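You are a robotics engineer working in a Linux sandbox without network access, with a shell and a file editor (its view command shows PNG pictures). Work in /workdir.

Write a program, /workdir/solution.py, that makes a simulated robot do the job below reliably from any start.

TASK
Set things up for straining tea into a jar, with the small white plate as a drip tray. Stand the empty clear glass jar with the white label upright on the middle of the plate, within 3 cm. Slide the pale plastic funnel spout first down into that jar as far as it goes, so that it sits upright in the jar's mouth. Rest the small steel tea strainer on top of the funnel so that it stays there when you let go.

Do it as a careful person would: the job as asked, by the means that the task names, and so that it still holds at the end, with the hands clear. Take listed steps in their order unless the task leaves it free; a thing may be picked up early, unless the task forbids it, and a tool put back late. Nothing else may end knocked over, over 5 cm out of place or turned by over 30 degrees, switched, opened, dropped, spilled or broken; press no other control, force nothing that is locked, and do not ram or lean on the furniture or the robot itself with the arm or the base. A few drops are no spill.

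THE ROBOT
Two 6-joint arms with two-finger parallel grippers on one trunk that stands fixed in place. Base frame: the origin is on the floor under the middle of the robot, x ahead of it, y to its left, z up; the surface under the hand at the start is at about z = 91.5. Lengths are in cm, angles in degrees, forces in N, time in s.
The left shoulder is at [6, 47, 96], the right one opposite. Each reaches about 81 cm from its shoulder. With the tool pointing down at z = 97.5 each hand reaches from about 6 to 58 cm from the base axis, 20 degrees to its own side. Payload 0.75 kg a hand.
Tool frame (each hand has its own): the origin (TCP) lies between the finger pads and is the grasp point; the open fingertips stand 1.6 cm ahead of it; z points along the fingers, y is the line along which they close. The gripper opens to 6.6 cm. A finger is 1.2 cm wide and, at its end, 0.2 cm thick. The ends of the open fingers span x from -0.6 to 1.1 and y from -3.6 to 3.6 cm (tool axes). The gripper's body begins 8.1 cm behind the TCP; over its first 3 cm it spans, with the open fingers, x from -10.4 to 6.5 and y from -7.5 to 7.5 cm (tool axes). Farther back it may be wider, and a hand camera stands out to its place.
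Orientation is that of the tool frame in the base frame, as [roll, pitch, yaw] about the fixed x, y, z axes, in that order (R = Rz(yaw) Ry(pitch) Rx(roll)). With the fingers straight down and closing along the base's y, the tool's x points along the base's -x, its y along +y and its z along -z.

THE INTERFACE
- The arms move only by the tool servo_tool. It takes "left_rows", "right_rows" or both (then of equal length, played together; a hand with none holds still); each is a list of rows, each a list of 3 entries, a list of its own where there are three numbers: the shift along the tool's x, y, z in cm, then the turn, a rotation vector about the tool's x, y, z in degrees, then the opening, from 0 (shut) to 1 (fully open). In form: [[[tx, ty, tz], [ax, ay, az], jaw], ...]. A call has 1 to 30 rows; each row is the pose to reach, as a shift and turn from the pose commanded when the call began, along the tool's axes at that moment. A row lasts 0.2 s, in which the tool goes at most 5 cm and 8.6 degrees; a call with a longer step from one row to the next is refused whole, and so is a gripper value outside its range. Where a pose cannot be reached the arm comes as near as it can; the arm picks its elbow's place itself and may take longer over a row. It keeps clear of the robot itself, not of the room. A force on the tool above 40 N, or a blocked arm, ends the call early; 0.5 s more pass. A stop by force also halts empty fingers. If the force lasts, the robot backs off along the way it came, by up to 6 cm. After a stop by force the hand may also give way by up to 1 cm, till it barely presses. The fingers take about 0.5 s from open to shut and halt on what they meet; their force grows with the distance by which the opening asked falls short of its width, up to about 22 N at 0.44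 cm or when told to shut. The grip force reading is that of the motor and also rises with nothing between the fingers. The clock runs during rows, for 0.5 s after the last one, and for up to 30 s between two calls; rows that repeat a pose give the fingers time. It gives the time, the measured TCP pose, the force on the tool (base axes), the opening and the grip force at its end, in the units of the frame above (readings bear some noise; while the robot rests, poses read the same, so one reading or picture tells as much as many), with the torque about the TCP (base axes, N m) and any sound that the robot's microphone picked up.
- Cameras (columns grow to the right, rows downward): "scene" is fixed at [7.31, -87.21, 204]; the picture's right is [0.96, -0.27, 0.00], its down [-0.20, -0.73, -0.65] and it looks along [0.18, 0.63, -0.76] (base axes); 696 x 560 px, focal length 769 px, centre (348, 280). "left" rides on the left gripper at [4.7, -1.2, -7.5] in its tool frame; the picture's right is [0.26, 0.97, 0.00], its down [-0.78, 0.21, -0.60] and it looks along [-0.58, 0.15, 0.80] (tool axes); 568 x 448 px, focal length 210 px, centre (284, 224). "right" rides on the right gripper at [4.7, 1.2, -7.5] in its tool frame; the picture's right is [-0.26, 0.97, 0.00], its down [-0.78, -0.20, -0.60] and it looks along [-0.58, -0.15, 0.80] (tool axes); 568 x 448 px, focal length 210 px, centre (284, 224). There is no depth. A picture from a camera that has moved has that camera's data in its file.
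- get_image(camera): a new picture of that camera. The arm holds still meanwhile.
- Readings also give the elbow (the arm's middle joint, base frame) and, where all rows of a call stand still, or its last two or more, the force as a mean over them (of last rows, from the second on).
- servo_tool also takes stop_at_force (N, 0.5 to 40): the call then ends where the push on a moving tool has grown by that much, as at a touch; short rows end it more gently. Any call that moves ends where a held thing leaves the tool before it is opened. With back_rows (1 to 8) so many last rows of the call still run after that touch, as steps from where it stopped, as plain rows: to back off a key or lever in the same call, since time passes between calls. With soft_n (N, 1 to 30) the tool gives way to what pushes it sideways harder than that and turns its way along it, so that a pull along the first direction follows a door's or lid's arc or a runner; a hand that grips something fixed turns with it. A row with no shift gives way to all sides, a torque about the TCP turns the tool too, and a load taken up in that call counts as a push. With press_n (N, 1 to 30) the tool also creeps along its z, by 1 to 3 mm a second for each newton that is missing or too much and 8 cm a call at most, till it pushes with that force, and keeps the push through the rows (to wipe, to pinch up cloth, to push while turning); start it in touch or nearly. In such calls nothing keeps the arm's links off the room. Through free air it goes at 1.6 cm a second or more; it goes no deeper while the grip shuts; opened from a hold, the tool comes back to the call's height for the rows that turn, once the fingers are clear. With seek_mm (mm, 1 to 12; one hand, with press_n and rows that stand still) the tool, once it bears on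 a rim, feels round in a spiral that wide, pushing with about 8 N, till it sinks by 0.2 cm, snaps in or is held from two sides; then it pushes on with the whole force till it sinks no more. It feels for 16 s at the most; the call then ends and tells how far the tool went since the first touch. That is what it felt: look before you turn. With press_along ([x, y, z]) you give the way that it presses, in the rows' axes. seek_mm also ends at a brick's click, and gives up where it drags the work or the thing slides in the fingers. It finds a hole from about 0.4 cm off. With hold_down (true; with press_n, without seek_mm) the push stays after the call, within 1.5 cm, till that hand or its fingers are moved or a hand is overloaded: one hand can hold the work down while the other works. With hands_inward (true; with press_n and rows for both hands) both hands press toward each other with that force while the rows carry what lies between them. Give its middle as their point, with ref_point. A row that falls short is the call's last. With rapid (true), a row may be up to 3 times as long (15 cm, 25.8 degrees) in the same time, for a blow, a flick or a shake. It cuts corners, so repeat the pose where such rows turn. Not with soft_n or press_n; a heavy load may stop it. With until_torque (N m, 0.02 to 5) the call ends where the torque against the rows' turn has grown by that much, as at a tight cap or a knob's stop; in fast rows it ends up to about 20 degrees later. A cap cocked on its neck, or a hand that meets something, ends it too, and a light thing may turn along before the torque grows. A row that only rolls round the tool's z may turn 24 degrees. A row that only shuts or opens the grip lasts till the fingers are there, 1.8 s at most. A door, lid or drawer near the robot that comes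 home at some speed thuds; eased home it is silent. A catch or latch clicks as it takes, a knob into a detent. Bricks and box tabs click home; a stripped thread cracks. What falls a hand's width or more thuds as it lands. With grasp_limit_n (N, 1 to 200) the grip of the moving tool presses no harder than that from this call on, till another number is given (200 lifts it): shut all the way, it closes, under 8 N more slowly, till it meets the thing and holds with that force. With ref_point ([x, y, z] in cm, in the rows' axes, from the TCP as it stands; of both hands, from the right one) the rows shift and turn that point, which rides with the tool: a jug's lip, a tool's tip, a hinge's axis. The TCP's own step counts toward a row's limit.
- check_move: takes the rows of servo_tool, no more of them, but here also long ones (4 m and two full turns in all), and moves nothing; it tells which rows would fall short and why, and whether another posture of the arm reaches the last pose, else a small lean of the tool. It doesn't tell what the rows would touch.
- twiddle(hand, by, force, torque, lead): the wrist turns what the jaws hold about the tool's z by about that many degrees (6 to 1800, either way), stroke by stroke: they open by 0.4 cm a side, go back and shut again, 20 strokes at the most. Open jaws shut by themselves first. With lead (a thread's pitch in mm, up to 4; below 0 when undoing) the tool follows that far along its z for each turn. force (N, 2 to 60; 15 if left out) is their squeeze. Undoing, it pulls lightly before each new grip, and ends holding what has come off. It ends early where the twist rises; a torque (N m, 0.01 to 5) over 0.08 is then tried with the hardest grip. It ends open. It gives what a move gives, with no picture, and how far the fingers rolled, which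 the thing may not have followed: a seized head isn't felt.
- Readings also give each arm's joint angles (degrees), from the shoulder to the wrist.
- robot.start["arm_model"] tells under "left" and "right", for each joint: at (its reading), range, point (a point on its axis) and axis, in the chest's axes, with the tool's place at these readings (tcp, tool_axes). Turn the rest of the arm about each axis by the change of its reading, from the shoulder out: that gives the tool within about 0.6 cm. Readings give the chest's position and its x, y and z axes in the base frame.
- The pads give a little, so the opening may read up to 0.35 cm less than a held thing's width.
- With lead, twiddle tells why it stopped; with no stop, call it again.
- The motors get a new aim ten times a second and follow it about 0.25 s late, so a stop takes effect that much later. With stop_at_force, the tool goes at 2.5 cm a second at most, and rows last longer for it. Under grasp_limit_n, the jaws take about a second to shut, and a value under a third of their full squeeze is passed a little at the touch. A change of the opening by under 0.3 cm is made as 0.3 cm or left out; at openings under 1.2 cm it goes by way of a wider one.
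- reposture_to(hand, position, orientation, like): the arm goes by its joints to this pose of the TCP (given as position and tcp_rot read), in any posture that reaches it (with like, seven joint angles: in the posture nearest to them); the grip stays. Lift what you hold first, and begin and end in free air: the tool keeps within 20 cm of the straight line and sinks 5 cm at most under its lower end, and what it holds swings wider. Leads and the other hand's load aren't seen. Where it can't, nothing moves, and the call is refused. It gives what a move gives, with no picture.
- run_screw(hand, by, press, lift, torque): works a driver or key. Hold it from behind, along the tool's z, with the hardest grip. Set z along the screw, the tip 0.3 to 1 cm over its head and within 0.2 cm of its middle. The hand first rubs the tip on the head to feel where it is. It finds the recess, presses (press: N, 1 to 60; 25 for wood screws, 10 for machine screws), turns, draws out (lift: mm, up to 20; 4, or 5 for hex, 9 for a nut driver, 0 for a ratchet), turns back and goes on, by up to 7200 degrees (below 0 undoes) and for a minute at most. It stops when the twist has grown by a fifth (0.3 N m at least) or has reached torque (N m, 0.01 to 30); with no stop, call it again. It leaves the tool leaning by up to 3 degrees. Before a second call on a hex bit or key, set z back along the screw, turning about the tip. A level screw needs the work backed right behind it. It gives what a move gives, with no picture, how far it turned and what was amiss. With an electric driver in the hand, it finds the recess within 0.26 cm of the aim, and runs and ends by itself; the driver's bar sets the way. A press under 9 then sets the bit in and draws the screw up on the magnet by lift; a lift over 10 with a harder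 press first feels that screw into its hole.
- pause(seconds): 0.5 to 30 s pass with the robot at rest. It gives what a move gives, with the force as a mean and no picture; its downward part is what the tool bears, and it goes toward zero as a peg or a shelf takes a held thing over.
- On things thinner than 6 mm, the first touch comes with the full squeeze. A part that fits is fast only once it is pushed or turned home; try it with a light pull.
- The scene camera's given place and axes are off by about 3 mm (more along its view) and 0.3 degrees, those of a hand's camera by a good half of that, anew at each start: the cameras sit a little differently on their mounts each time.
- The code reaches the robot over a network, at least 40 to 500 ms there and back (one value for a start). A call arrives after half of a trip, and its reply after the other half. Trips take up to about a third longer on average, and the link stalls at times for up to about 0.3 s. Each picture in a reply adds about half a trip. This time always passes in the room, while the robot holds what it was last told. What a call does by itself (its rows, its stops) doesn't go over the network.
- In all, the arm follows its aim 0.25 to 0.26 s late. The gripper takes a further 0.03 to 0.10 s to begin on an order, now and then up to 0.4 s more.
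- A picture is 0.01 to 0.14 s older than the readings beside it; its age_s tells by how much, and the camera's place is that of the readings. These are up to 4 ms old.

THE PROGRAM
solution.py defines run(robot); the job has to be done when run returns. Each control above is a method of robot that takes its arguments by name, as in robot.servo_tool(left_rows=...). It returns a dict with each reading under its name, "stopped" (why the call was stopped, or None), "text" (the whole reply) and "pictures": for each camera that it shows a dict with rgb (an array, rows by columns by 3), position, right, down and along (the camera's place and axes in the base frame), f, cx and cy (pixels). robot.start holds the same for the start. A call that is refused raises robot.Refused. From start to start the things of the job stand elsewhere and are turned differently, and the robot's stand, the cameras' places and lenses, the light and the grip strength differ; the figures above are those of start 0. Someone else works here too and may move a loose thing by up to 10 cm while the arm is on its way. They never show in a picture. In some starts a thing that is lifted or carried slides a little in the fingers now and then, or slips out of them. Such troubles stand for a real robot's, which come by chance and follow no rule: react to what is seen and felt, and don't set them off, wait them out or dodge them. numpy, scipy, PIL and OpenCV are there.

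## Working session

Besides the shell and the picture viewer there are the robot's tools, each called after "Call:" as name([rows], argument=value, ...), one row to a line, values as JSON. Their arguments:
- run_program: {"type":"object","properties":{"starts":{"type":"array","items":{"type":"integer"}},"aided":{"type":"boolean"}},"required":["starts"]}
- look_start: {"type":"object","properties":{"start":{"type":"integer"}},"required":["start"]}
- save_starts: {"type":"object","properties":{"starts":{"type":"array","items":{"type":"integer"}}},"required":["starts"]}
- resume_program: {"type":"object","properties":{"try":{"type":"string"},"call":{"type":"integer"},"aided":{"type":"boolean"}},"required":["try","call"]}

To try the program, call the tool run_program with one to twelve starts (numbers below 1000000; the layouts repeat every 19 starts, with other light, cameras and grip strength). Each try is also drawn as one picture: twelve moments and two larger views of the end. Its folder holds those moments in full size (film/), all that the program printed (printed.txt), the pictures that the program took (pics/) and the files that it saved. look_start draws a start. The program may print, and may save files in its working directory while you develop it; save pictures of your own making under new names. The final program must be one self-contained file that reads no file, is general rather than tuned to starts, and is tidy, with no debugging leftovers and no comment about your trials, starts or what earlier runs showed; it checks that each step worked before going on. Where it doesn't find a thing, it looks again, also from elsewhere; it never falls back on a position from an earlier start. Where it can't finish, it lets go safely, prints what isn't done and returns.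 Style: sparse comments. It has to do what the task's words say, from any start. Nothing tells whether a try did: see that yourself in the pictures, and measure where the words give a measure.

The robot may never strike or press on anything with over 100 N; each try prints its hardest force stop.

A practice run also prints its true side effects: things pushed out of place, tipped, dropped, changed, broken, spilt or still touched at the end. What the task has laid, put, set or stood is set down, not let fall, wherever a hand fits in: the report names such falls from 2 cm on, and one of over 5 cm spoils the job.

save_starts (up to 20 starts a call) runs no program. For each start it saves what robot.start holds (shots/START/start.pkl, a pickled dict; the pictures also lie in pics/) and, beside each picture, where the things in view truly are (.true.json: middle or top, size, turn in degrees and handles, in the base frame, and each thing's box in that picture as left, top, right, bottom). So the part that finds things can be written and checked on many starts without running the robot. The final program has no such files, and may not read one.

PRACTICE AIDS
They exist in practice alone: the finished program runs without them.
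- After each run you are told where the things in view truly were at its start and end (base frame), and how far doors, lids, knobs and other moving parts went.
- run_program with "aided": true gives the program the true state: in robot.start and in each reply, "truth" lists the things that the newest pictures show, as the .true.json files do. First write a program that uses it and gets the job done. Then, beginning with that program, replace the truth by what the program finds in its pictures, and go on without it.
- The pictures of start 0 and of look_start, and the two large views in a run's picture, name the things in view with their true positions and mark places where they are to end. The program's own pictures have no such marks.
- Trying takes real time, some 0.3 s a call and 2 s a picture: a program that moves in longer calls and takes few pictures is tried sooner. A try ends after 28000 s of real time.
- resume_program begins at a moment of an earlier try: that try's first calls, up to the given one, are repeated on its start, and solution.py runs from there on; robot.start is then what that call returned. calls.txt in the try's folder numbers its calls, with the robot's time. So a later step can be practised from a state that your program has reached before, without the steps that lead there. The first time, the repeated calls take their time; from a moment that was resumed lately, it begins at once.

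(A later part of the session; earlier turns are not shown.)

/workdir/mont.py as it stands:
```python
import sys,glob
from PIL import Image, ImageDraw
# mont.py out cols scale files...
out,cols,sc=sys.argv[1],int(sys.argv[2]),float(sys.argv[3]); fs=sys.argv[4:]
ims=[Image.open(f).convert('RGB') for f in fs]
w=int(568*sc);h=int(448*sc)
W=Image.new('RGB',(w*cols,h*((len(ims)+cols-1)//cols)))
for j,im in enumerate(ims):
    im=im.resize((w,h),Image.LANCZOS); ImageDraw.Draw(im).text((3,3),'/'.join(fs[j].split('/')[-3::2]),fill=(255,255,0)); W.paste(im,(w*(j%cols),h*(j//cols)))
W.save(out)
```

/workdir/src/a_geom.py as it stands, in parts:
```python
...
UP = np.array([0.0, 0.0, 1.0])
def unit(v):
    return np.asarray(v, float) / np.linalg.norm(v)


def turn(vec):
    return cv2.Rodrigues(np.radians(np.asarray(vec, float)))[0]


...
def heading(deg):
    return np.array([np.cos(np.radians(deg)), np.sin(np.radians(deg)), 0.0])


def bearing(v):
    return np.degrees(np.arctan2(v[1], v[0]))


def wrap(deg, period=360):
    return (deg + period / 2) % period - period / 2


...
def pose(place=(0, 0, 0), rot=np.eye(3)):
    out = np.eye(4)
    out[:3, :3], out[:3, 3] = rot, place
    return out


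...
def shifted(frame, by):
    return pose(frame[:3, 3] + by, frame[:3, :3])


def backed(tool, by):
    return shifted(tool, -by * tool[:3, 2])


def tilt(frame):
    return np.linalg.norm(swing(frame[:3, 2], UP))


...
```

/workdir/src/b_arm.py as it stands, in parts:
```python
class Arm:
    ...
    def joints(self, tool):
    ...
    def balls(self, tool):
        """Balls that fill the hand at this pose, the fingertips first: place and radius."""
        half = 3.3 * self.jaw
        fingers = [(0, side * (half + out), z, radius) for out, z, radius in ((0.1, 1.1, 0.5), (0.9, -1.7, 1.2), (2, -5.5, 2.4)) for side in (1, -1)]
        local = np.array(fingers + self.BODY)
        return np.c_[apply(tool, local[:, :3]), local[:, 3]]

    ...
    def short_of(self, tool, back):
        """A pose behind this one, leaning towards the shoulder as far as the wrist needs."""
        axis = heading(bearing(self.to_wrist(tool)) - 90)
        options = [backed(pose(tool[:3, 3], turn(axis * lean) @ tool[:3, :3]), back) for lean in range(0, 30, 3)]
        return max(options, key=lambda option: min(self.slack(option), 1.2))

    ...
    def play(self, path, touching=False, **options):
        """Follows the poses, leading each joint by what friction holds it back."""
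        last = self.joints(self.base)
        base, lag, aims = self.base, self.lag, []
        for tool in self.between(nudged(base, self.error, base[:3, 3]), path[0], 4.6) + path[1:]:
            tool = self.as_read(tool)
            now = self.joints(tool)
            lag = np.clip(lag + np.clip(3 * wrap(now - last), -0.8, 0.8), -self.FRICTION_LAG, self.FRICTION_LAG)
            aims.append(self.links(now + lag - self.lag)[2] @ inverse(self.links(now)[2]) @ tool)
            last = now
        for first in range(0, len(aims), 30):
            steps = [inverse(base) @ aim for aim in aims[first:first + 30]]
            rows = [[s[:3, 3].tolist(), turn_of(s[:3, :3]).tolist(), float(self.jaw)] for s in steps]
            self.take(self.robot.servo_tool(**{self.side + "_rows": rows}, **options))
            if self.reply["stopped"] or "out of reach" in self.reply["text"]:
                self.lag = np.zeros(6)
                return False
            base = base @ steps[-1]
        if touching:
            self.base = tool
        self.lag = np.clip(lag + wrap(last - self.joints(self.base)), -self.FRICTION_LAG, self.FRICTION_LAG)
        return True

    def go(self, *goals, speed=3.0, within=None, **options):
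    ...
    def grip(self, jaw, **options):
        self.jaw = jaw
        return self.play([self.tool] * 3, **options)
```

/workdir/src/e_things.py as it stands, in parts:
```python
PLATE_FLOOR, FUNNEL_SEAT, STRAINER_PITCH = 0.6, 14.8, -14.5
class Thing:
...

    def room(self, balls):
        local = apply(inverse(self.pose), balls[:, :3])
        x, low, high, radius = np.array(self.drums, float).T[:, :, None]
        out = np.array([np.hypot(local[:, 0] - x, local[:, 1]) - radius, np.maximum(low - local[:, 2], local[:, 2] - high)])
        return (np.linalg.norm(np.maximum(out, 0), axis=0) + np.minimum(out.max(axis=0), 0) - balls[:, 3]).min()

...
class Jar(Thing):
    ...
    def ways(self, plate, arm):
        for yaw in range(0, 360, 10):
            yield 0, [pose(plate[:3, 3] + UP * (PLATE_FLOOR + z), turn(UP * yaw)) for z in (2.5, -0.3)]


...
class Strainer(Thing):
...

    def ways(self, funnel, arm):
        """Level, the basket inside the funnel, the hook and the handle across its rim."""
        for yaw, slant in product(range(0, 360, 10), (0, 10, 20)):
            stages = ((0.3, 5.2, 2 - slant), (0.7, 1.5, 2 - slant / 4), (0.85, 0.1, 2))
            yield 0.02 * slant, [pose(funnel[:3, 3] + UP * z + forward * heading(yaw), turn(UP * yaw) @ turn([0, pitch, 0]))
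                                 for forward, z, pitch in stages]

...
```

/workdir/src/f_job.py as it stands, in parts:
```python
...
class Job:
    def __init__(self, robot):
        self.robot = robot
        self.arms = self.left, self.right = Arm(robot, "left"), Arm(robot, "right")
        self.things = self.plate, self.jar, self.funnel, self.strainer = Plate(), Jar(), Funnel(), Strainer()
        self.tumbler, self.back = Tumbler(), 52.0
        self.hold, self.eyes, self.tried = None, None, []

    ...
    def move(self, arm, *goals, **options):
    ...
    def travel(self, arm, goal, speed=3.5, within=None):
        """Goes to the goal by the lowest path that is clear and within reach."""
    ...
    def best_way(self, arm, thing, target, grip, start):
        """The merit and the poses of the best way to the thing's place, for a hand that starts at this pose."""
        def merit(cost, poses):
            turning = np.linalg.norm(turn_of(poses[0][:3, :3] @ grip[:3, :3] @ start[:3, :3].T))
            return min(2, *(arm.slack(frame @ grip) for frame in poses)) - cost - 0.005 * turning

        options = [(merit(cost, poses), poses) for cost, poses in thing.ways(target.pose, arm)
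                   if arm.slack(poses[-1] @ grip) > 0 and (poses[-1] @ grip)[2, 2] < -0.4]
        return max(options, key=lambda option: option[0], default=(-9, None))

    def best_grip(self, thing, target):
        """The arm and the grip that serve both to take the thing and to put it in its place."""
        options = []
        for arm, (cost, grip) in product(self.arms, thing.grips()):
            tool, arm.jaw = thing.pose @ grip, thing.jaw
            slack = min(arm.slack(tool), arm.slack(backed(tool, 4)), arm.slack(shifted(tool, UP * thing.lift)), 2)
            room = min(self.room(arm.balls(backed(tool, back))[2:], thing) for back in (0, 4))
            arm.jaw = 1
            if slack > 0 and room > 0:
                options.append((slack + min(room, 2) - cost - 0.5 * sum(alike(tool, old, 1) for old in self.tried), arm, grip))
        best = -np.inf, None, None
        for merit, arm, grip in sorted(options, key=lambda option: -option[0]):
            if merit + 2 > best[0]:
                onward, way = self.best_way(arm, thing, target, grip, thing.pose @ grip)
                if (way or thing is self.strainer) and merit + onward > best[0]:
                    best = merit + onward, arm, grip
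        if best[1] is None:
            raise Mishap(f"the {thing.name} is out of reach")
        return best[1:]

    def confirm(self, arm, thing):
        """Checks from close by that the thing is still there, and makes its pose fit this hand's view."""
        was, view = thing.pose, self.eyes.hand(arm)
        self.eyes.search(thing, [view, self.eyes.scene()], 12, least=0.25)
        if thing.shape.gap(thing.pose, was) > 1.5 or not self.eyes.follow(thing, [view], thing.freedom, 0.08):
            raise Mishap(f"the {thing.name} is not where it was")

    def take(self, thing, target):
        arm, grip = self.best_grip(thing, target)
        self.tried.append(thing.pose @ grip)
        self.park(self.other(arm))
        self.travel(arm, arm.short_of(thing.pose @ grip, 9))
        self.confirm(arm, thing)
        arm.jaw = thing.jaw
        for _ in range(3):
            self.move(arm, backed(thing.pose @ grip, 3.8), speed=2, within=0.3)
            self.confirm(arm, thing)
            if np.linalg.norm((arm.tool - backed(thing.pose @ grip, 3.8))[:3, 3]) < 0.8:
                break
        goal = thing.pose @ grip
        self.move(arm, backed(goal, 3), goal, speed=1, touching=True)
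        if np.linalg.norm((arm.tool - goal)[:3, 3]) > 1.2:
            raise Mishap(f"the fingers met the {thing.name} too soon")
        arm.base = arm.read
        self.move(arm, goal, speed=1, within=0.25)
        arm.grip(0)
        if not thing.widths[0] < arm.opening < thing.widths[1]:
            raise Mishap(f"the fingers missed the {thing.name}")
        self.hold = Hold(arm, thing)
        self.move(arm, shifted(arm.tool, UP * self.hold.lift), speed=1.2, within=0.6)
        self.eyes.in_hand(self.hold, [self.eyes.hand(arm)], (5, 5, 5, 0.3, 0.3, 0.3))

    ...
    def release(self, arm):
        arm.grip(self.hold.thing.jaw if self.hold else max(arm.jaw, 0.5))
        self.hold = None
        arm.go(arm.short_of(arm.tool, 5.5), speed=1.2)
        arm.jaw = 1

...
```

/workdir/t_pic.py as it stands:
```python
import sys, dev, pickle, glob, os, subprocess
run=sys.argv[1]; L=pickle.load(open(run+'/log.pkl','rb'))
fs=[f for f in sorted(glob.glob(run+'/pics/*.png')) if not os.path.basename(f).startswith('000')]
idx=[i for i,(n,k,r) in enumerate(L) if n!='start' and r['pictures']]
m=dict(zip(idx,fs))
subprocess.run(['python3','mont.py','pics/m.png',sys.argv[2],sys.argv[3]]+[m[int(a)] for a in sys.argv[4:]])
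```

```bash
cd /workdir && python3 - <<'EOF'
import re
def sub(f,a,b):
    s=open(f).read(); assert s.count(a)==1,(f,a,s.count(a)); open(f,'w').write(s.replace(a,b))
sub('src/b_arm.py','''        last = self.joints(self.base)
        base, lag, aims''','''        begin = last = self.joints(self.base)
        base, lag, aims''')
sub('src/b_arm.py','''        self.lag = np.clip(lag + wrap(last - self.joints(self.base)), -self.FRICTION_LAG, self.FRICTION_LAG)
''','''        end = self.joints(self.base)
        stuck = np.abs(wrap(end - begin)) < 0.3
        self.lag = np.clip(lag + stuck * wrap(last - end), -self.FRICTION_LAG, self.FRICTION_LAG)
''')
sub('src/a_geom.py','''def tilt(frame):''','''def over(frame, grip, by):
    """The tool's pose clear of its grip on a thing: off the thing's end, in the plane of the fingers."""
    way = UP - grip[:3, 1] * grip[2, 1]
    return frame @ shifted(grip, -by * np.sign(grip[2, 2]) * unit(way))


def tilt(frame):''')
sub('src/f_job.py','''            slack = min(arm.slack(tool), arm.slack(backed(tool, 4)), arm.slack(shifted(tool, UP * thing.lift)), 2)
            room = min(self.room(arm.balls(backed(tool, back))[2:], thing) for back in (0, 4))
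''','''            near = over(thing.pose, grip, 4)
            slack = min(*map(arm.slack, (tool, near, shifted(tool, UP * thing.lift))), 2)
            room = min(self.room(arm.balls(each)[2:], thing) for each in (tool, near))
''')
sub('src/f_job.py','''        self.travel(arm, arm.short_of(thing.pose @ grip, 9))
''','''        self.travel(arm, arm.short_of(over(thing.pose, grip, 4), 5))
''')
sub('src/f_job.py','''            self.move(arm, backed(thing.pose @ grip, 3.8), speed=2, within=0.3)
            self.confirm(arm, thing)
            if np.linalg.norm((arm.tool - backed(thing.pose @ grip, 3.8))[:3, 3]) < 0.8:
                break
        goal = thing.pose @ grip
        self.move(arm, backed(goal, 3), goal, speed=1, touching=True)
''','''            self.move(arm, over(thing.pose, grip, 4.2), speed=2, within=0.3)
            self.confirm(arm, thing)
            if np.linalg.norm((arm.tool - over(thing.pose, grip, 4.2))[:3, 3]) < 0.8:
                break
        goal = thing.pose @ grip
        self.move(arm, over(thing.pose, grip, 3.2), goal, speed=1, touching=True)
''')
sub('src/f_job.py','if arm.slack(poses[-1] @ grip) > 0 and','if arm.slack(poses[-1] @ grip) > -0.5 and')
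sub('src/e_things.py','''        for yaw in range(0, 360, 10):
            yield 0, [pose(plate[:3, 3] + UP * (PLATE_FLOOR + z), turn(UP * yaw)) for z in (2.5, -0.3)]
''','''        """It may touch down a little short and aslant, which needs less reach."""
        away = bearing(plate[:3, 3] - arm.shoulder)
        for yaw, ease in product(range(0, 360, 10), (0, 1)):
            rot = turn(heading(away - 90) * 4 * ease) @ turn(UP * yaw)
            yield 1.6 * ease, [pose(plate[:3, 3] + UP * (PLATE_FLOOR + z) - 0.5 * ease * heading(away), rot) for z in (2.5, -0.3)]
''')
EOF
cat t_feas.py; cat t_plan.py | head -50
```

```text
from dev import *
import sys,time
g=lib('a_geom','b_arm','c_view','d_shape','e_things','f_job'); globals().update(g)
class Rb: pass
rb=Rb(); rb.start=pickle.load(open('shots/0/start.pkl','rb'))
what=sys.argv[1]
for P in ((36,0),(41,-10),(41,9)):
  for off in ((3,14),(1,6),(0,0)) if what=='jar' else ((3,-10),(-2,-13),(6,-6)) if what=='funnel' else ((-5,22),(-3,13)):
    j=Job(rb); j.plate.pose=pose([*P,91]); j.back=P[0]+18
    j.funnel.pose=pose([P[0]+5,P[1]-18,105.8]); j.tumbler.pose=pose([P[0]+5,P[1]-18,91])
    j.strainer.pose=j.strainer.home=pose([P[0]-6,P[1]+22,0],turn(UP*-90))@Strainer.rests[0][0]
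    j.jar.pose=pose([*P,91.6])
    if what=='strainer': j.funnel.pose=pose([*P,106.4])
    th,tg={'jar':(j.jar,j.plate),'funnel':(j.funnel,j.jar),'strainer':(j.strainer,j.funnel)}[what]
    out=[]
    for h in range(0,360,30):
        X=pose(rot=turn(UP*h))@th.rests[1][0]; m=apply(X,[-4.7,0,0] if what=='strainer' else [0,0,5.7] if what=='jar' else [0,0,-4])
        th.pose=shifted(X,[P[0]+off[0]-m[0],P[1]+off[1]-m[1],.8*(np.hypot(*off)<11)])
        try:
            arm,grip=j.best_grip(th,tg); T=th.pose@grip
            s=f"{arm.side[0]}{np.degrees(np.arccos(-T[2,2])):.0f}"
            if what=='strainer':
                s+='/%.1f'%max(min(map(arm.slack,t)) for f,t in th.ways_down(grip,(th.home,th.pose)))
            out.append(s)
        except Mishap: out.append('---')
    print(P,off,' '.join(out))
from dev import *
g=lib('a_geom','b_arm','c_view'); globals().update(g)
class Rb: pass
for s in range(19):
    rb=Rb(); rb.start=pickle.load(open(f'shots/{s}/start.pkl','rb'))
    T={}
    for c in ('scene','left','right'):
        for t in json.load(open(f'shots/{s}/pics/000_{c}.true.json'))['things']:
            if 'centre' in t: T[t['name']]=t
    L,R=Arm(rb,'left'),Arm(rb,'right')
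    P=np.r_[T['side plate']['centre'][:2],91.6]
    t=T['glass jar']; J=pose(np.r_[t['centre'][:2],91],turn([0,0,t['yaw']]))
    o={}
    for lean in (10,20,30,40):
        b=-99
        for k in range(4):
            for sg in (1,-1):
                tw=90*k+90*sg
                G=pose(3.5*heading(90*k)+UP*11.15-.9*np.sin(np.radians(lean))*heading(tw),turn(15*heading(90*k-90))@tool_rot(tw,lean))
                s1=min(L.slack(J@G),L.slack(shifted(J@G,UP*4)))
                for yaw in range(-120,121,15):
                    E=pose(P,turn([0,0,t['yaw']+yaw])); b=max(b,min(s1,L.slack(shifted(E@G,UP*3))))
        o[lean]=round(float(b),1)
    f={}
    if 'funnel' in T:
      F=pose(np.r_[T['funnel']['centre'][:2],105.8]); b0=bearing(F[:3,3]-R.shoulder)
      for lean in (0,20,30,40):
        b=-99
        for az in range(-90,91,30):
            for side in (-90,90):
              for sg in (1,-1):
                G=pose(-4.55*heading(b0+az)-UP*.45,tool_rot(b0+az,20,side)@turn([0,sg*lean,0]))
                s1=min(R.slack(F@G),R.slack(shifted(F@G,UP*9.5)))
                for yaw in range(-90,91,15):
                    E=pose(np.r_[P[:2],106.4],turn([0,0,yaw])); b=max(b,min(s1,R.slack(shifted(E@G,UP*11.5))))
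        f[lean]=round(float(b),1)
    st={}
    if 'tea strainer' in T:
      t=T['tea strainer']; S=pose(np.r_[t['centre'][:2],91],turn([0,0,t['yaw']]))@pose([4.7,0,3.8],turn([0,-15,0]))
      for lean in (10,20,30,40,50):
        G=pose([-7,0,.5],tool_rot(0,lean-15)); s1=min(L.slack(S@G),L.slack(shifted(S@G,UP*4)))
        s2=max(L.slack(shifted(pose(np.r_[P[:2],106.6],turn([0,0,y]))@G,UP*5)) for y in range(-150,30,10))
        st[lean]=(round(float(s1),1),round(float(s2),1))
    print(s,P[:2],'J',list(o.values()),'F',list(f.values()),'S',t['yaw'],list(st.values()))
```

```bash
cd /workdir && python3 - <<'EOF'
def sub(f,a,b):
    s=open(f).read(); assert s.count(a)==1,(f,a,s.count(a)); open(f,'w').write(s.replace(a,b))
sub('src/a_geom.py','''def over(frame, grip, by):
    """The tool's pose clear of its grip on a thing: off the thing's end, in the plane of the fingers."""
    way = UP - grip[:3, 1] * grip[2, 1]
    return frame @ shifted(grip, -by * np.sign(grip[2, 2]) * unit(way))


''','')
sub('src/e_things.py','''    def room(self, balls):
        local''','''    def way_out(self, grip):
        """In the tool's axes: towards the thing's top, in the plane of the fingers."""
        return unit(grip[2, :3] * [1, 0, 1])

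    def over(self, grip, by):
        return self.pose @ grip @ pose(by * self.way_out(grip))

    def room(self, balls):
        local''')
sub('src/e_things.py','''    def ways(self, funnel, arm):''','''    def way_out(self, grip):
        return -UP

    def ways(self, funnel, arm):''')
s=open('src/f_job.py').read()
s=s.replace('over(thing.pose, grip, ','thing.over(grip, ')
open('src/f_job.py','w').write(s)
sub('src/f_job.py','self.hold, self.eyes, self.tried = None, None, []','self.hold, self.eyes, self.tried, self.way_out = None, None, [], -UP')
sub('src/f_job.py','''        arm.jaw = thing.jaw
        for _''','''        arm.jaw, self.way_out = thing.jaw, thing.way_out(grip)
        for _''')
sub('src/f_job.py','arm.go(arm.short_of(arm.tool, 5.5), speed=1.2)','arm.go(arm.short_of(arm.tool @ pose(4.5 * self.way_out), 1), speed=1.2)')
EOF
./mk.sh dev; for w in jar funnel; do python3 t_feas.py $w; done
```

```text
1162 solution.py
(36, 0) (3, 14) --- --- --- l42 l34 l42 l42 l42 r42 r42 --- ---
(36, 0) (1, 6) --- --- l34 l42 l34 l42 l50 r50 r42 --- --- ---
(36, 0) (0, 0) --- --- l42 l34 l34 l50 l50 r42 r34 --- --- ---
(41, -10) (3, 14) --- --- --- l42 --- l42 l42 r42 r42 r42 --- ---
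(41, -10) (1, 6) --- --- --- l42 l34 l42 r50 r50 r50 --- --- ---
(41, -10) (0, 0) --- --- --- l42 l34 r50 r50 r50 r50 --- --- ---
(41, 9) (3, 14) --- --- --- l42 l42 l34 l42 l42 l34 --- --- ---
(41, 9) (1, 6) --- --- l34 l42 l34 l50 l50 l50 r50 --- --- ---
(41, 9) (0, 0) --- --- l42 l34 l34 l50 l50 l50 r42 --- --- ---
(36, 0) (3, -10) --- --- --- --- r93 r57 r53 r52 r48 --- --- ---
(36, 0) (-2, -13) --- --- --- r79 r57 r57 r57 r63 r53 r57 r69 ---
(36, 0) (6, -6) --- --- --- l53 --- --- r57 r52 r57 r25 r47 ---
(41, -10) (3, -10) --- --- --- --- r93 r57 r53 r60 r34 --- --- ---
(41, -10) (-2, -13) --- --- --- r79 r57 r57 r53 r57 r52 r57 r69 ---
(41, -10) (6, -6) --- --- --- --- --- --- r57 r48 r39 r25 r47 ---
(41, 9) (3, -10) --- --- --- --- r93 l63 l52 l60 l79 --- --- ---
(41, 9) (-2, -13) --- --- --- l47 l63 l63 l57 l63 r34 r34 r80 ---
(41, 9) (6, -6) --- --- --- l53 --- --- l53 r49 r57 --- --- ---
```

Call:
run_program(starts=[16,17,18,29,20,21], aided=true)

```text
start 16: the program ran to its end; ended at 74 s after 33 calls; force stops 0; side effects: none; picture: runs/015_start16/film.png
truly, at the start (base frame, cm): glass jar middle [41.4, 21.4, 96.7], turned 15.0 degrees; side plate middle [36.0, 5.0, 92.0], turned -90.0 degrees; funnel middle [41.0, -13.0, 99.0], turned -90.0 degrees; glass jar top [41.4, 21.4, 91.4], turned 15.0 degrees; tea strainer middle [29.2, 28.3, 93.4], turned 100.0 degrees; front left ring knob middle [26.4, -40.2, 81.2], turned to 0.0 degrees (shut 0.0, open 180.0); scouring sponge middle [48.0, 36.0, 92.4]; blender plug middle [51.2, 10.7, 92.7], turned -58.0 degrees; tomato middle [55.4, 32.4, 95.4], turned 110.0 degrees; cooling rack middle [62.8, -59.7, 95.7], turned -90.0 degrees; apricot middle [54.3, 36.6, 94.9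], turned -90.0 degrees; tomato middle [65.7, 19.0, 112.0], turned 61.0 degrees; rye loaf middle [65.0, -59.6, 103.0]; tomato middle [66.0, 25.2, 112.2], turned 9.0 degrees; lime middle [59.6, 26.2, 96.0], turned -89.0 degrees; enamel pan middle [63.1, -51.7, 94.9], turned 88.0 degrees
truly, at the end (base frame, cm): glass jar middle [41.4, 21.4, 96.7], turned 15.0 degrees; side plate middle [36.0, 5.0, 92.0], turned -90.0 degrees; funnel middle [41.0, -13.0, 99.0], turned -90.0 degrees; glass jar top [41.4, 21.4, 91.4], turned 15.0 degrees; tea strainer middle [29.2, 28.3, 93.4], turned 100.0 degrees; rear right ring knob middle [26.4, -61.8, 81.2], turned to 0.0 degrees (shut 0.0, open 180.0); rear left ring knob middle [26.4, -54.6, 81.2], turned to 0.0 degrees (shut 0.0, open 180.0); oven heat knob middle [26.4, -69.0, 81.2], turned to 0.0 degrees (shut 0.0, open 220.0); front right ring knob middle [26.4, -47.4, 81.2], turned to 0.0 degrees (shut 0.0, open 180.0); oven lamp knob middle [26.4, -76.2, 81.2], turned to 0.0 degrees (shut 0.0, open 60.0); front left ring knob middle [26.4, -40.2, 81.2], turned to 0.0 degrees (shut 0.0, open 180.0); teapot lid middle [52.8, 76.6, 92.5], turned -80.0 degrees; scouring sponge middle [48.0, 36.0, 92.4]; cutlery drawer middle [46.1, 50.2, 77.5], slid to 0.0 (shut 0.0, open 37.0)
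truly, parts that move: front left ring knob turns from 0 (shut) to 180 (open) degrees: 0 at the start, 0 to 0 on the way, 0 at the end; cutlery drawer slides from 0 (shut) to 370 (open) mm: 0 at the start, 0 to 0 on the way, 0 at the end; blender button slides from 0 (shut) to 2 (open) mm: -0 at the start, -0 to -0 on the way, -0 at the end; utensil drawer slides from 0 (shut) to 370 (open) mm: 0 at the start, 0 to 0 on the way, 0 at the end; rear right ring knob turns from 0 (shut) to 180 (open) degrees: 0 at the start, 0 to 0 on the way, 0 at the end; rear left ring knob turns from 0 (shut) to 180 (open) degrees: 0 at the start, 0 to 0 on the way, 0 at the end; oven heat knob turns from 0 (shut) to 220 (open) degrees: 0 at the start, 0 to 0 on the way, 0 at the end; front right ring knob turns from 0 (shut) to 180 (open) degrees: 0 at the start, 0 to 0 on the way, 0 at the end
Stopping: the strainer is nowhere to be seen.
Not done: the jar does not stand on the middle of the plate.
Not done: the funnel does not sit upright in the jar.
Not done: the strainer does not rest on the upright funnel.
tilts [0, 0, 0, 0]

start 17: the program ran to its end; ended at 556 s after 220 calls; force stops 0; side effects: none; picture: runs/015_start17/film.png
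truly, at the start (base frame, cm): glass jar middle [52.0, 17.1, 96.7], turned -96.0 degrees; side plate middle [46.0, 0.0, 92.0], turned -90.0 degrees; funnel middle [51.0, -18.0, 99.0], turned -90.0 degrees; tea strainer middle [40.3, 27.4, 93.4], turned -99.0 degrees; front left ring knob middle [36.4, -45.2, 81.2], turned to 0.0 degrees (shut 0.0, open 180.0); front right ring knob middle [36.4, -52.4, 81.2], turned to 0.0 degrees (shut 0.0, open 180.0); rear left ring knob middle [36.4, -59.6, 81.2], turned to 0.0 degrees (shut 0.0, open 180.0); scouring sponge middle [58.0, 31.0, 92.4]; rear right ring knob middle [36.4, -66.8, 81.2], turned to 0.0 degrees (shut 0.0, open 180.0); tumbler middle [51.0, -18.0, 95.6], turned -90.0 degrees; apricot middle [64.3, 31.6, 94.9], turned -90.0 degrees; tomato middle [67.0, 35.8, 95.5], turned 160.0 degrees; oven heat knob middle [36.4, -74.0, 81.2], turned to 0.0 degrees (shut 0.0, open 220.0)
truly, at the end (base frame, cm): glass jar middle [45.8, -0.1, 97.3], turned -125.0 degrees; side plate middle [46.0, 0.0, 92.0], turned -90.0 degrees; funnel middle [46.2, -0.4, 99.6], turned -90.0 degrees; glass jar top [45.8, -0.1, 92.0], turned -125.0 degrees; tea strainer middle [42.8, 2.9, 106.2], turned -48.0 degrees; rear left ring knob middle [36.4, -59.6, 81.2], turned to 0.0 degrees (shut 0.0, open 180.0); rear right ring knob middle [36.4, -66.8, 81.2], turned to 0.0 degrees (shut 0.0, open 180.0); front right ring knob middle [36.4, -52.4, 81.2], turned to 0.0 degrees (shut 0.0, open 180.0); oven heat knob middle [36.4, -74.0, 81.2], turned to 0.0 degrees (shut 0.0, open 220.0); front left ring knob middle [36.4, -45.2, 81.2], turned to 0.0 degrees (shut 0.0, open 180.0); oven lamp knob middle [36.4, -81.2, 81.2], turned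 to 0.0 degrees (shut 0.0, open 60.0)
truly, parts that move: front left ring knob turns from 0 (shut) to 180 (open) degrees: 0 at the start, 0 to 0 on the way, 0 at the end; front right ring knob turns from 0 (shut) to 180 (open) degrees: 0 at the start, 0 to 0 on the way, 0 at the end; rear left ring knob turns from 0 (shut) to 180 (open) degrees: 0 at the start, 0 to 0 on the way, 0 at the end; rear right ring knob turns from 0 (shut) to 180 (open) degrees: 0 at the start, 0 to 0 on the way, 0 at the end; oven heat knob turns from 0 (shut) to 220 (open) degrees: 0 at the start, 0 to 0 on the way, 0 at the end; oven lamp knob turns from 0 (shut) to 60 (open) degrees: 0 at the start, 0 to 0 on the way, 0 at the end; utensil drawer slides from 0 (shut) to 370 (open) mm: 0 at the start, 0 to 0 on the way, 0 at the end; blender button slides from 0 (shut) to 2 (open) mm: -0 at the start, -0 to -0 on the way, -0 at the end
Trying again: the jar is not where it was.
Trying again: the jar slipped.
Trying again: the strainer slipped.
Trying again: the strainer is nowhere to be seen.
Trying again: the strainer is nowhere to be seen.
tilts [0, 0, 5, 9]

start 18: the program ran to its end; ended at 290 s after 140 calls; force stops 0; side effects: none; picture: runs/015_start18/film.png
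truly, at the start (base frame, cm): glass jar middle [50.3, 11.1, 96.7], turned 84.0 degrees; side plate middle [46.0, -5.0, 92.0], turned -90.0 degrees; funnel middle [51.0, -23.0, 99.0], turned -90.0 degrees; glass jar top [50.3, 11.1, 91.4], turned 84.0 degrees; tea strainer middle [41.0, 17.0, 93.4], turned -90.0 degrees; tumbler middle [51.0, -23.0, 95.6], turned -90.0 degrees; scouring sponge middle [58.0, 26.0, 92.4]; salt lid middle [67.8, -16.2, 104.8], turned -142.0 degrees; blender plug middle [61.2, 0.7, 92.7], turned -58.0 degrees
truly, at the end (base frame, cm): glass jar middle [46.2, -4.7, 97.3], turned 29.0 degrees; side plate middle [46.0, -5.0, 92.0], turned -90.0 degrees; funnel middle [46.3, -4.9, 99.6], turned -86.0 degrees; glass jar top [46.2, -4.7, 92.0], turned 29.0 degrees; tea strainer middle [43.6, -1.5, 106.3], turned -50.0 degrees; front right ring knob middle [36.4, -57.4, 81.2], turned to 0.0 degrees (shut 0.0, open 180.0); rear left ring knob middle [36.4, -64.6, 81.2], turned to 0.0 degrees (shut 0.0, open 180.0); front left ring knob middle [36.4, -50.2, 81.2], turned to 0.0 degrees (shut 0.0, open 180.0); rear right ring knob middle [36.4, -71.8, 81.2], turned to 0.0 degrees (shut 0.0, open 180.0); oven heat knob middle [36.4, -79.0, 81.2], turned to 0.0 degrees (shut 0.0, open 220.0); oven lamp knob middle [36.4, -86.2, 81.2], turned to 0.0 degrees (shut 0.0, open 60.0)
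truly, parts that move: front right ring knob turns from 0 (shut) to 180 (open) degrees: 0 at the start, 0 to 0 on the way, 0 at the end; rear left ring knob turns from 0 (shut) to 180 (open) degrees: 0 at the start, 0 to 0 on the way, 0 at the end; front left ring knob turns from 0 (shut) to 180 (open) degrees: 0 at the start, 0 to 0 on the way, 0 at the end; rear right ring knob turns from 0 (shut) to 180 (open) degrees: 0 at the start, 0 to 0 on the way, 0 at the end; oven heat knob turns from 0 (shut) to 220 (open) degrees: 0 at the start, 0 to 0 on the way, 0 at the end; oven lamp knob turns from 0 (shut) to 60 (open) degrees: 0 at the start, 0 to 0 on the way, 0 at the end; utensil drawer slides from 0 (shut) to 370 (open) mm: 0 at the start, 0 to 0 on the way, 0 at the end; blender button slides from 0 (shut) to 2 (open) mm: -0 at the start, -0 to -0 on the way, -0 at the end
Trying again: the jar is not where it was.
tilts [0, 0, 3, 11]

start 29: the program ran to its end; ended at 284 s after 120 calls; force stops 0; side effects: none; picture: runs/015_start29/film.png
truly, at the start (base frame, cm): glass jar middle [48.2, 8.0, 96.7], turned -99.0 degrees; side plate middle [41.0, -10.0, 92.0], turned -90.0 degrees; funnel middle [46.0, -28.0, 99.0], turned -90.0 degrees; glass jar top [48.2, 8.0, 91.4], turned -99.0 degrees; tea strainer middle [33.3, 15.5, 93.4], turned -83.0 degrees; tumbler middle [46.0, -28.0, 95.6], turned -90.0 degrees; salt lid middle [62.8, -21.2, 104.8], turned -142.0 degrees; salt canister middle [62.8, -21.2, 98.1], turned -142.0 degrees; blender plug middle [56.2, -4.3, 92.7], turned -58.0 degrees; teapot lid middle [57.8, 61.6, 92.5], turned -80.0 degrees; scouring sponge middle [53.0, 21.0, 92.4]; tomato middle [62.0,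 25.8, 95.5], turned 160.0 degrees
truly, at the end (base frame, cm): glass jar middle [40.8, -10.0, 97.3], turned -149.0 degrees; side plate middle [41.0, -10.0, 92.0], turned -90.0 degrees; funnel middle [40.6, -9.8, 99.6], turned -58.0 degrees; tea strainer middle [39.1, -6.4, 106.7], turned -69.0 degrees; front right ring knob middle [31.4, -62.4, 81.2], turned to 0.0 degrees (shut 0.0, open 180.0); front left ring knob middle [31.4, -55.2, 81.2], turned to 0.0 degrees (shut 0.0, open 180.0); rear left ring knob middle [31.4, -69.6, 81.2], turned to 0.0 degrees (shut 0.0, open 180.0); rear right ring knob middle [31.4, -76.8, 81.2], turned to 0.0 degrees (shut 0.0, open 180.0); oven heat knob middle [31.4, -84.0, 81.2], turned to 0.0 degrees (shut 0.0, open 220.0); teapot lid middle [57.8, 61.6, 92.5], turned -80.0 degrees; tumbler middle [46.0, -28.0, 95.6], turned -90.0 degrees
truly, parts that move: front right ring knob turns from 0 (shut) to 180 (open) degrees: 0 at the start, 0 to 0 on the way, 0 at the end; front left ring knob turns from 0 (shut) to 180 (open) degrees: 0 at the start, 0 to 0 on the way, 0 at the end; rear left ring knob turns from 0 (shut) to 180 (open) degrees: 0 at the start, 0 to 0 on the way, 0 at the end; rear right ring knob turns from 0 (shut) to 180 (open) degrees: 0 at the start, 0 to 0 on the way, 0 at the end; oven heat knob turns from 0 (shut) to 220 (open) degrees: 0 at the start, 0 to 0 on the way, 0 at the end; oven lamp knob turns from 0 (shut) to 60 (open) degrees: 0 at the start, 0 to 0 on the way, 0 at the end; utensil drawer slides from 0 (shut) to 370 (open) mm: 0 at the start, 0 to 0 on the way, 0 at the end; blender button slides from 0 (shut) to 2 (open) mm: -0 at the start, -0 to -0 on the way, -0 at the end
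tilts [0, 0, 3, 17]

start 20: the program ran to its end; ended at 295 s after 128 calls; force stops 0; side effects: none; picture: runs/015_start20/film.png
truly, at the start (base frame, cm): glass jar middle [47.8, 22.6, 96.7], turned 62.0 degrees; side plate middle [41.0, 5.0, 92.0], turned -90.0 degrees; funnel middle [46.0, -13.0, 99.0], turned -90.0 degrees; glass jar top [47.8, 22.6, 91.4], turned 62.0 degrees; tea strainer middle [35.0, 31.3, 93.4], turned -83.0 degrees; front right ring knob middle [31.4, -47.4, 81.2], turned to 0.0 degrees (shut 0.0, open 180.0); front left ring knob middle [31.4, -40.2, 81.2], turned to 0.0 degrees (shut 0.0, open 180.0); rear left ring knob middle [31.4, -54.6, 81.2], turned to 0.0 degrees (shut 0.0, open 180.0); rear right ring knob middle [31.4, -61.8, 81.2], turned to 0.0 degrees (shut 0.0, open 180.0); scouring sponge middle [53.0, 36.0, 92.4]; blender plug middle [56.2, 10.7, 92.7], turned -58.0 degrees; tomato middle [60.4, 32.4, 95.4], turned 110.0 degrees; oven heat knob middle [31.4, -69.0, 81.2], turned to 0.0 degrees (shut 0.0, open 220.0); apricot middle [59.3, 36.6, 94.9], turned -90.0 degrees; tomato middle [70.7, 19.0, 112.0], turned 61.0 degrees; lime middle [64.6, 26.2, 96.0], turned -89.0 degrees
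truly, at the end (base frame, cm): glass jar middle [41.0, 5.1, 97.3], turned -1.0 degrees; side plate middle [41.0, 5.0, 92.0], turned -90.0 degrees; funnel middle [40.9, 5.5, 99.6], turned -96.0 degrees; glass jar top [41.0, 5.1, 92.0], turned -1.0 degrees; tea strainer middle [40.2, 9.1, 106.8], turned -80.0 degrees; rear right ring knob middle [31.4, -61.8, 81.2], turned to 0.0 degrees (shut 0.0, open 180.0); rear left ring knob middle [31.4, -54.6, 81.2], turned to 0.0 degrees (shut 0.0, open 180.0); oven heat knob middle [31.4, -69.0, 81.2], turned to 0.0 degrees (shut 0.0, open 220.0); front right ring knob middle [31.4, -47.4, 81.2], turned to 0.0 degrees (shut 0.0, open 180.0); oven lamp knob middle [31.4, -76.2, 81.2], turned to 0.0 degrees (shut 0.0, open 60.0); front left ring knob middle [31.4, -40.2, 81.2], turned to 0.0 degrees (shut 0.0, open 180.0)
truly, parts that move: front right ring knob turns from 0 (shut) to 180 (open) degrees: 0 at the start, 0 to 0 on the way, 0 at the end; front left ring knob turns from 0 (shut) to 180 (open) degrees: 0 at the start, 0 to 0 on the way, 0 at the end; rear left ring knob turns from 0 (shut) to 180 (open) degrees: 0 at the start, 0 to 0 on the way, 0 at the end; rear right ring knob turns from 0 (shut) to 180 (open) degrees: 0 at the start, 0 to 0 on the way, 0 at the end; oven heat knob turns from 0 (shut) to 220 (open) degrees: 0 at the start, 0 to 0 on the way, 0 at the end; oven lamp knob turns from 0 (shut) to 60 (open) degrees: 0 at the start, 0 to 0 on the way, 0 at the end; blender button slides from 0 (shut) to 2 (open) mm: -0 at the start, -0 to -0 on the way, -0 at the end; utensil drawer slides from 0 (shut) to 370 (open) mm: 0 at the start, 0 to 0 on the way, 0 at the end
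Trying again: the funnel is not where it was.
tilts [0, 0, 4, 18]

start 21: the program ran to its end; ended at 264 s after 114 calls; force stops 0; side effects: none; picture: runs/015_start21/film.png
truly, at the start (base frame, cm): glass jar middle [43.1, 17.3, 96.7], turned 12.0 degrees; side plate middle [36.0, 0.0, 92.0], turned -90.0 degrees; funnel middle [41.0, -18.0, 99.0], turned -90.0 degrees; glass jar top [43.1, 17.3, 91.4], turned 12.0 degrees; tea strainer middle [29.7, 27.5, 93.4], turned -92.0 degrees; blender plug middle [51.2, 5.7, 92.7], turned -58.0 degrees; tumbler middle [41.0, -18.0, 95.6], turned -90.0 degrees; scouring sponge middle [48.0, 31.0, 92.4]; tomato middle [65.7, 14.0, 112.0], turned 61.0 degrees; tomato middle [55.4, 27.4, 95.4], turned 110.0 degrees; cooling rack middle [62.8, -64.7, 95.7], turned -90.0 degrees; tomato middle [66.0, 20.2, 112.2], turned 9.0 degrees; lime middle [59.6, 21.2, 96.0], turned -89.0 degrees; rye loaf middle [65.0, -64.6, 103.0]; apricot middle [54.3, 31.6, 94.9], turned -90.0 degrees; salt lid middle [57.8, -11.2, 104.8], turned -142.0 degrees
truly, at the end (base frame, cm): glass jar middle [35.9, -0.2, 97.3], turned 9.0 degrees; side plate middle [36.0, 0.0, 92.0], turned -90.0 degrees; funnel middle [35.9, -0.3, 99.6], turned -89.0 degrees; glass jar top [35.9, -0.2, 92.0], turned 9.0 degrees; tea strainer middle [35.2, 3.7, 106.4], turned -80.0 degrees; rear left ring knob middle [26.4, -59.6, 81.2], turned to 0.0 degrees (shut 0.0, open 180.0); front right ring knob middle [26.4, -52.4, 81.2], turned to 0.0 degrees (shut 0.0, open 180.0); rear right ring knob middle [26.4, -66.8, 81.2], turned to 0.0 degrees (shut 0.0, open 180.0); front left ring knob middle [26.4, -45.2, 81.2], turned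 to 0.0 degrees (shut 0.0, open 180.0); oven heat knob middle [26.4, -74.0, 81.2], turned to 0.0 degrees (shut 0.0, open 220.0); oven lamp knob middle [26.4, -81.2, 81.2], turned to 0.0 degrees (shut 0.0, open 60.0); teapot lid middle [52.8, 71.6, 92.5], turned -80.0 degrees
truly, parts that move: blender button slides from 0 (shut) to 2 (open) mm: -0 at the start, -0 to -0 on the way, -0 at the end; utensil drawer slides from 0 (shut) to 370 (open) mm: 0 at the start, 0 to 0 on the way, 0 at the end; cutlery drawer slides from 0 (shut) to 370 (open) mm: 0 at the start, 0 to 0 on the way, 0 at the end; front left ring knob turns from 0 (shut) to 180 (open) degrees: 0 at the start, 0 to 0 on the way, 0 at the end; rear left ring knob turns from 0 (shut) to 180 (open) degrees: 0 at the start, 0 to 0 on the way, 0 at the end; front right ring knob turns from 0 (shut) to 180 (open) degrees: 0 at the start, 0 to 0 on the way, 0 at the end; rear right ring knob turns from 0 (shut) to 180 (open) degrees: 0 at the start, 0 to 0 on the way, 0 at the end; oven heat knob turns from 0 (shut) to 220 (open) degrees: 0 at the start, 0 to 0 on the way, 0 at the end
tilts [0, 0, 1, 13]
```

```bash
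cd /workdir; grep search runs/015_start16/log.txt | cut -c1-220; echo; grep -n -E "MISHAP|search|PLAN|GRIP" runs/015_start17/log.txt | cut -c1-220
```

```text
  search True [4.31, 1.96, 1.89, -0.09, -0.12] [0.77 0.82 0.85 0.35 0.28 0.79 0.45] plate [35.33  4.87 90.93] yaw 0 up [0. 0.] ask 0 | d [-0.67 -0.13 -0.07] yaw -90.0 tilt 0 3s
  search True [1.63, 0.36, 0.03, -0.02, -0.04] [0.31 0.49 0.27 0.   0.19 0.14 0.23] jar [40.71 21.25 91.16] yaw 13 up [0. 0.] ask 0 | d [-0.69 -0.15  0.16] yaw 15.0 tilt 0 3s
  search True [2.64, 0.02, -0.01, -0.04, -0.09] [0.04 0.3  0.46 0.27 0.37 0.5  0.69] funnel [ 40.3  -13.09 105.87] yaw 0 up [0. 0.] ask 0 | d [-0.7  -0.09  0.07] yaw -90.0 tilt 0 3s
  search False [0.5, 0.5, 0.46, 0.46, 0.17] [0.14 0.   0.   0.   0.02 0.03 0.31] none 4s
  search False [0.53, 0.52, 0.44, 0.35, 0.12] [0.17 0.   0.   0.   0.02 0.03 0.31] none 4s

17:  search True [4.41, 4.41, 0.09, 0.01, -0.03] [0.52 0.65 0.83 0.35 0.69 0.67 0.69] plate [46.32  0.49 90.98] yaw 0 up [0. 0.] ask 0 | d [ 0.32  0.49 -0.02] yaw -90.0 tilt 0 2s
18:  search True [1.12, 0.04, -0.06, -0.07, -0.07] [0.11 0.32 0.32 0.02 0.   0.2  0.15] jar [52.5  17.65 91.24] yaw -10 up [0. 0.] ask 0 | d [0.5  0.55 0.24] yaw -96.0 tilt 0 3s
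19:  search True [3.18, 3.18, -0.3, -0.34, -0.35] [0.   0.   0.91 0.34 0.54 0.72 0.67] funnel [ 51.36 -17.62 105.9 ] yaw 0 up [0. 0.] ask 0 | d [0.36 0.38 0.1 ] yaw -90.0 tilt 0 3s
20:  search True [1.3, 1.3, 1.29, 0.28, 0.15] [0.45 0.48 0.11 0.   0.08 0.   0.18] strainer [40.06 23.66 94.66] yaw -99 up [ 2. 14.] ask 0 | d [ 0.49  0.91 -0.04] yaw -99.0 tilt 0 4s
23:  search True [0.5, 0.49, 0.48, 0.07, -0.11, -0.12] [0.36 0.14] jar [52.55 17.71 91.16] yaw -4 up [1. 0.] ask 1 | d [0.6  0.61 0.16] yaw -96.0 tilt 0 1s
24:PLAN jar left [-0.58 -3.4  11.1 ] z [ 0.62 -0.25 -0.75] 0s
27:  search True [0.53, 0.53, 0.06, 0.03, -0.08, -0.34] [0.28 0.25] jar [47.55 16.81 91.34] yaw -9 up [0. 0.] ask 0 | d [0.45 0.61 0.34] yaw -96.0 tilt 0 2s
28:!! MISHAP in confirm the jar is not where it was
31:  search True [0.76, 0.69, -0.04, -0.11, -0.13, -0.2] [0.47 0.29] jar [48.44 16.68 91.17] yaw -13 up [-4.  1.] ask 5 | d [0.91 0.61 0.15] yaw -96.0 tilt 0 1s
32:PLAN jar left [-0.58 -3.4  11.1 ] z [ 0.63 -0.36 -0.69] 0s
35:  search True [0.38, 0.36, 0.04, -0.11, -0.12, -0.14] [0.18 0.2 ] jar [47.83 17.13 90.86] yaw 0 up [-0. -1.] ask 1 | d [ 0.7   0.86 -0.14] yaw -96.0 tilt 0 1s
39:  search True [0.47, 0.45, -0.03, -0.07, -0.1, -0.1] [0.25 0.22] jar [47.71 17.03 91.32] yaw -9 up [-1. -2.] ask 2 | d [0.55 0.65 0.32] yaw -96.0 tilt 0 2s
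43:  search True [0.44, 0.41, 0.05, -0.04, -0.07, -0.16] [0.26 0.18] jar [47.49 16.84 91.29] yaw -9 up [ 1. -0.] ask 1 | d [0.49 0.6  0.29] yaw -96.0 tilt 0 2s
47:GRIP 41 left 0 0.53 20.0
49:!! MISHAP in move the jar slipped
50:GRIP 44 left 0.42 2.81 0.1
56:  search True [1.15, 1.14, 1.12, 1.12, 1.11, 1.11] [0.47 0.39 0.28] jar [47.79 14.79 91.3 ] yaw -2 up [-1. -1.] ask 1 | d [0.58 0.7  0.3 ] yaw -96.0 tilt 0 3s
57:PLAN jar left [-0.58 -3.4  11.1 ] z [ 0.65 -0.21 -0.73] 0s
60:  search True [0.43, 0.43, 0.12, -0.04, -0.05, -0.12] [0.29 0.13] jar [47.74 14.77 91.07] yaw -11 up [-1. -1.] ask 1 | d [0.58 0.64 0.07] yaw -96.0 tilt 0 2s
64:  search True [0.36, 0.35, 0.32, 0.01, -0.04, -0.06] [0.18 0.18] jar [47.73 14.96 91.28] yaw -7 up [-1. -2.] ask 2 | d [0.5  0.75 0.28] yaw -96.0 tilt 0 2s
68:GRIP 61 left 0 0.44 19.8
80:GRIP 72 left 0.42 2.81 0.0
90:  search True [1.43, 1.35, 1.35, -0.22, -0.26, -0.34] [0.76 0.67] funnel [ 51.4  -17.66 105.75] yaw 0 up [ 0. -1.] ask 1 | d [ 0.37  0.43 -0.04] yaw -90.0 tilt 0 1s
91:PLAN funnel right [-4.28 -1.56 -0.45] z [ 0.18  0.44 -0.88] 0s
94:  search True [0.73, 0.61, -0.01, -0.06, -0.08, -0.24] [0.73 0.  ] funnel [ 51.68 -17.49 105.68] yaw 0 up [ 1. -4.] ask 4 | d [ 0.61  0.93 -0.1 ] yaw -90.0 tilt 0 1s
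98:  search True [0.56, 0.56, 0.56, 0.55, -0.07, -0.13] [0.56 0.  ] funnel [ 51.55 -17.88 106.08] yaw -0 up [ 1. -1.] ask 1 | d [0.39 0.18 0.28] yaw -90.0 tilt 0 1s
102:GRIP 90 right 0 0.61 19.7
120:GRIP 103 right 0.5 3.32 0.0
131:  search True [0.67, 0.66, 0.66, 0.66, 0.14, 0.1] [0.47 0.2 ] strainer [40.01 23.63 94.7 ] yaw -99 up [ 2. 12.] ask 2 | d [0.44 0.92 0.15] yaw -99.0 tilt 0 2s
132:PLAN strainer left [-7.   0.   0.5] z [-0.11 -0.74 -0.67] 0s
135:  search True [0.52, 0.49, 0.34, 0.28, 0.28, 0.26] [0.34 0.18] strainer [40.16 23.89 94.4 ] yaw -99 up [ 1. 12.] ask 2 | d [ 0.58  1.19 -0.11] yaw -99.0 tilt 0 2s
139:  search True [0.54, 0.48, 0.19, 0.19, 0.19, 0.19] [0.33 0.2 ] strainer [40.16 24.03 94.34] yaw -99 up [ 2. 12.] ask 2 | d [ 0.59  1.32 -0.2 ] yaw -99.0 tilt 0 2s
143:GRIP 121 left 0 1.68 20.1
145:!! MISHAP in move the strainer slipped
146:GRIP 123 left 0.7 4.57 0.0
160:  search False [1.13, 1.12, 1.11, 1.11, 1.09, 0.91] [0.47 0.47 0.19] strainer [40.16 24.03 98.01] yaw -99 up [ 3. 13.] ask 2 | d [ 0.49 -0.29  3.44] yaw -99.0 tilt 3 3s
175:  search False [1.81, 1.66, 1.26, 1.26, 1.25, 1.2] [0.48 0.27 0.43 0.   0.   0.53 0.1 ] strainer [40.16 24.03 98.01] yaw -99 up [ 3. 13.] ask 2 | d [ 0.49 -0.29  3.44] yaw -99.0 tilt 3 8s
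176:!! MISHAP in find the strainer is nowhere to be seen
189:  search False [1.14, 1.14, 1.14, 1.13, 1.13, 1.13] [0.45 0.49 0.2 ] strainer [40.16 24.03 98.01] yaw -99 up [ 3. 13.] ask 2 | d [ 0.49 -0.29  3.44] yaw -99.0 tilt 3 3s
204:  search False [1.27, 1.25, 1.22, 1.09, 0.75, 0.58] [0.41 0.49 0.08 0.   0.1  0.   0.19] strainer [40.16 24.03 98.01] yaw -99 up [ 3. 13.] ask 2 | d [ 0.49 -0.29  3.44] yaw -99.0 tilt 3 11s
205:!! MISHAP in find the strainer is nowhere to be seen
218:  search True [1.13, 1.13, 1.12, 1.12, 1.11, 1.11] [0.46 0.47 0.2 ] strainer [40.14 25.15 94.8 ] yaw -99 up [ 4. 12.] ask 3 | d [0.45 0.84 0.28] yaw -99.0 tilt 3 3s
219:PLAN strainer left [-7.   0.   0.5] z [-0.12 -0.6  -0.79] 0s
222:  search True [0.57, 0.52, 0.25, 0.24, 0.18, 0.13] [0.39 0.18] strainer [40.14 25.49 94.48] yaw -99 up [ 5. 12.] ask 3 | d [ 0.5   1.17 -0.1 ] yaw -99.0 tilt 3 2s
226:  search True [0.54, 0.47, 0.15, 0.12, 0.09, 0.07] [0.37 0.17] strainer [40.2  25.49 94.42] yaw -99 up [ 5. 11.] ask 4 | d [ 0.51  1.21 -0.03] yaw -99.0 tilt 3 2s
230:GRIP 196 left 0 1.56 19.7
249:GRIP 213 left 0.7 4.67 0.0
```

```bash
cd /workdir && python3 t_pic.py runs/015_start16 3 0.75 $(grep -E "^  pic" runs/015_start16/log.txt | head -3 | awk '{print $2}' | tr '\n' ' ') && cp pics/m.png pics/m16.png; head -16 runs/015_start16/log.txt | cut -c1-150; ls runs/015_start16/pics
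```

```text
go 1 left t2.7 n1 [ 17.91  60.01 109.53] err [-0.09  0.01 -0.47] slack 5.7 F [ 0. -2.  5.] o 6.59  
go 2 right t5.3 n1 [ 17.94 -59.92 109.69] err [-0.06  0.08 -0.31] slack 5.7 F [ 7. -4.  8.] o 6.59  
go 4 left t9.2 n1 [ 34.19  30.21 116.1 ] err [0.19 0.21 0.1 ] slack 7.8 F [ -9.   6. -10.] o 6.59  
  pic 5 left 88 [-0.05 -1.55 -0.08 -0.47 -0.47 -0.09]
go 6 left t11.6 n1 [ 38.89  18.05 115.88] err [-0.11  0.05 -0.12] slack 4.1 F [-13.  12. -15.] o 6.59  
  pic 7 left 57 [-0.12 -1.52  0.04 -0.53 -0.62 -0.16]
go 8 left t13.8 n1 [ 34.08   7.9  116.19] err [ 0.08 -0.1   0.19] slack 1.4 F [-13.  18. -16.] o 6.59  
  pic 9 left 113 [-0.47 -1.54  0.13 -0.62 -0.73 -0.14]
go 10 left t19.4 n1 [ 17.74  59.8  109.32] err [-0.26 -0.2  -0.68] slack 5.7 F [-5. -7. -8.] o 6.59  
go 11 right t23.0 n1 [ 34.23 -29.63 115.55] err [ 0.23  0.37 -0.45] slack 7.8 F [ -9.  -8. -10.] o 6.59  
  pic 12 right 160 [-0.22  0.54  0.44 -0.71 -0.26 -0.81]
go 13 right t25.4 n1 [ 39.08 -18.2  116.2 ] err [ 0.08 -0.2   0.2 ] slack 3.6 F [-14. -13. -16.] o 6.59  
  pic 14 right 107 [-0.37  0.88  0.75 -0.54 -0.61 -0.46]
go 15 right t27.8 n1 [ 33.9   -7.81 116.05] err [-0.1   0.19  0.05] slack 1.0 F [-14. -20. -20.] o 6.59  
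  pic 16 right 89 [-0.74  0.94  0.9  -0.39 -0.69 -0.3 ]
go 17 right t33.4 n1 [ 18.33 -59.83 109.52] err [ 0.33  0.17 -0.48] slack 5.6 F [-4.  7. -6.] o 6.59  
000_left.json
000_left.png
000_right.json
000_right.png
000_scene.json
000_scene.png
004_scene.json
004_scene.png
006_left.json
006_left.png
009_left.json
009_left.png
011_left.json
011_left.png
015_right.json
015_right.png
018_right.json
018_right.png
020_right.json
020_right.png
023_scene.json
023_scene.png
026_left.json
026_left.png
028_left.json
028_left.png
030_left.json
030_left.png
034_right.json
034_right.png
037_right.json
037_right.png
039_right.json
039_right.png
042_scene.json
042_scene.png
```

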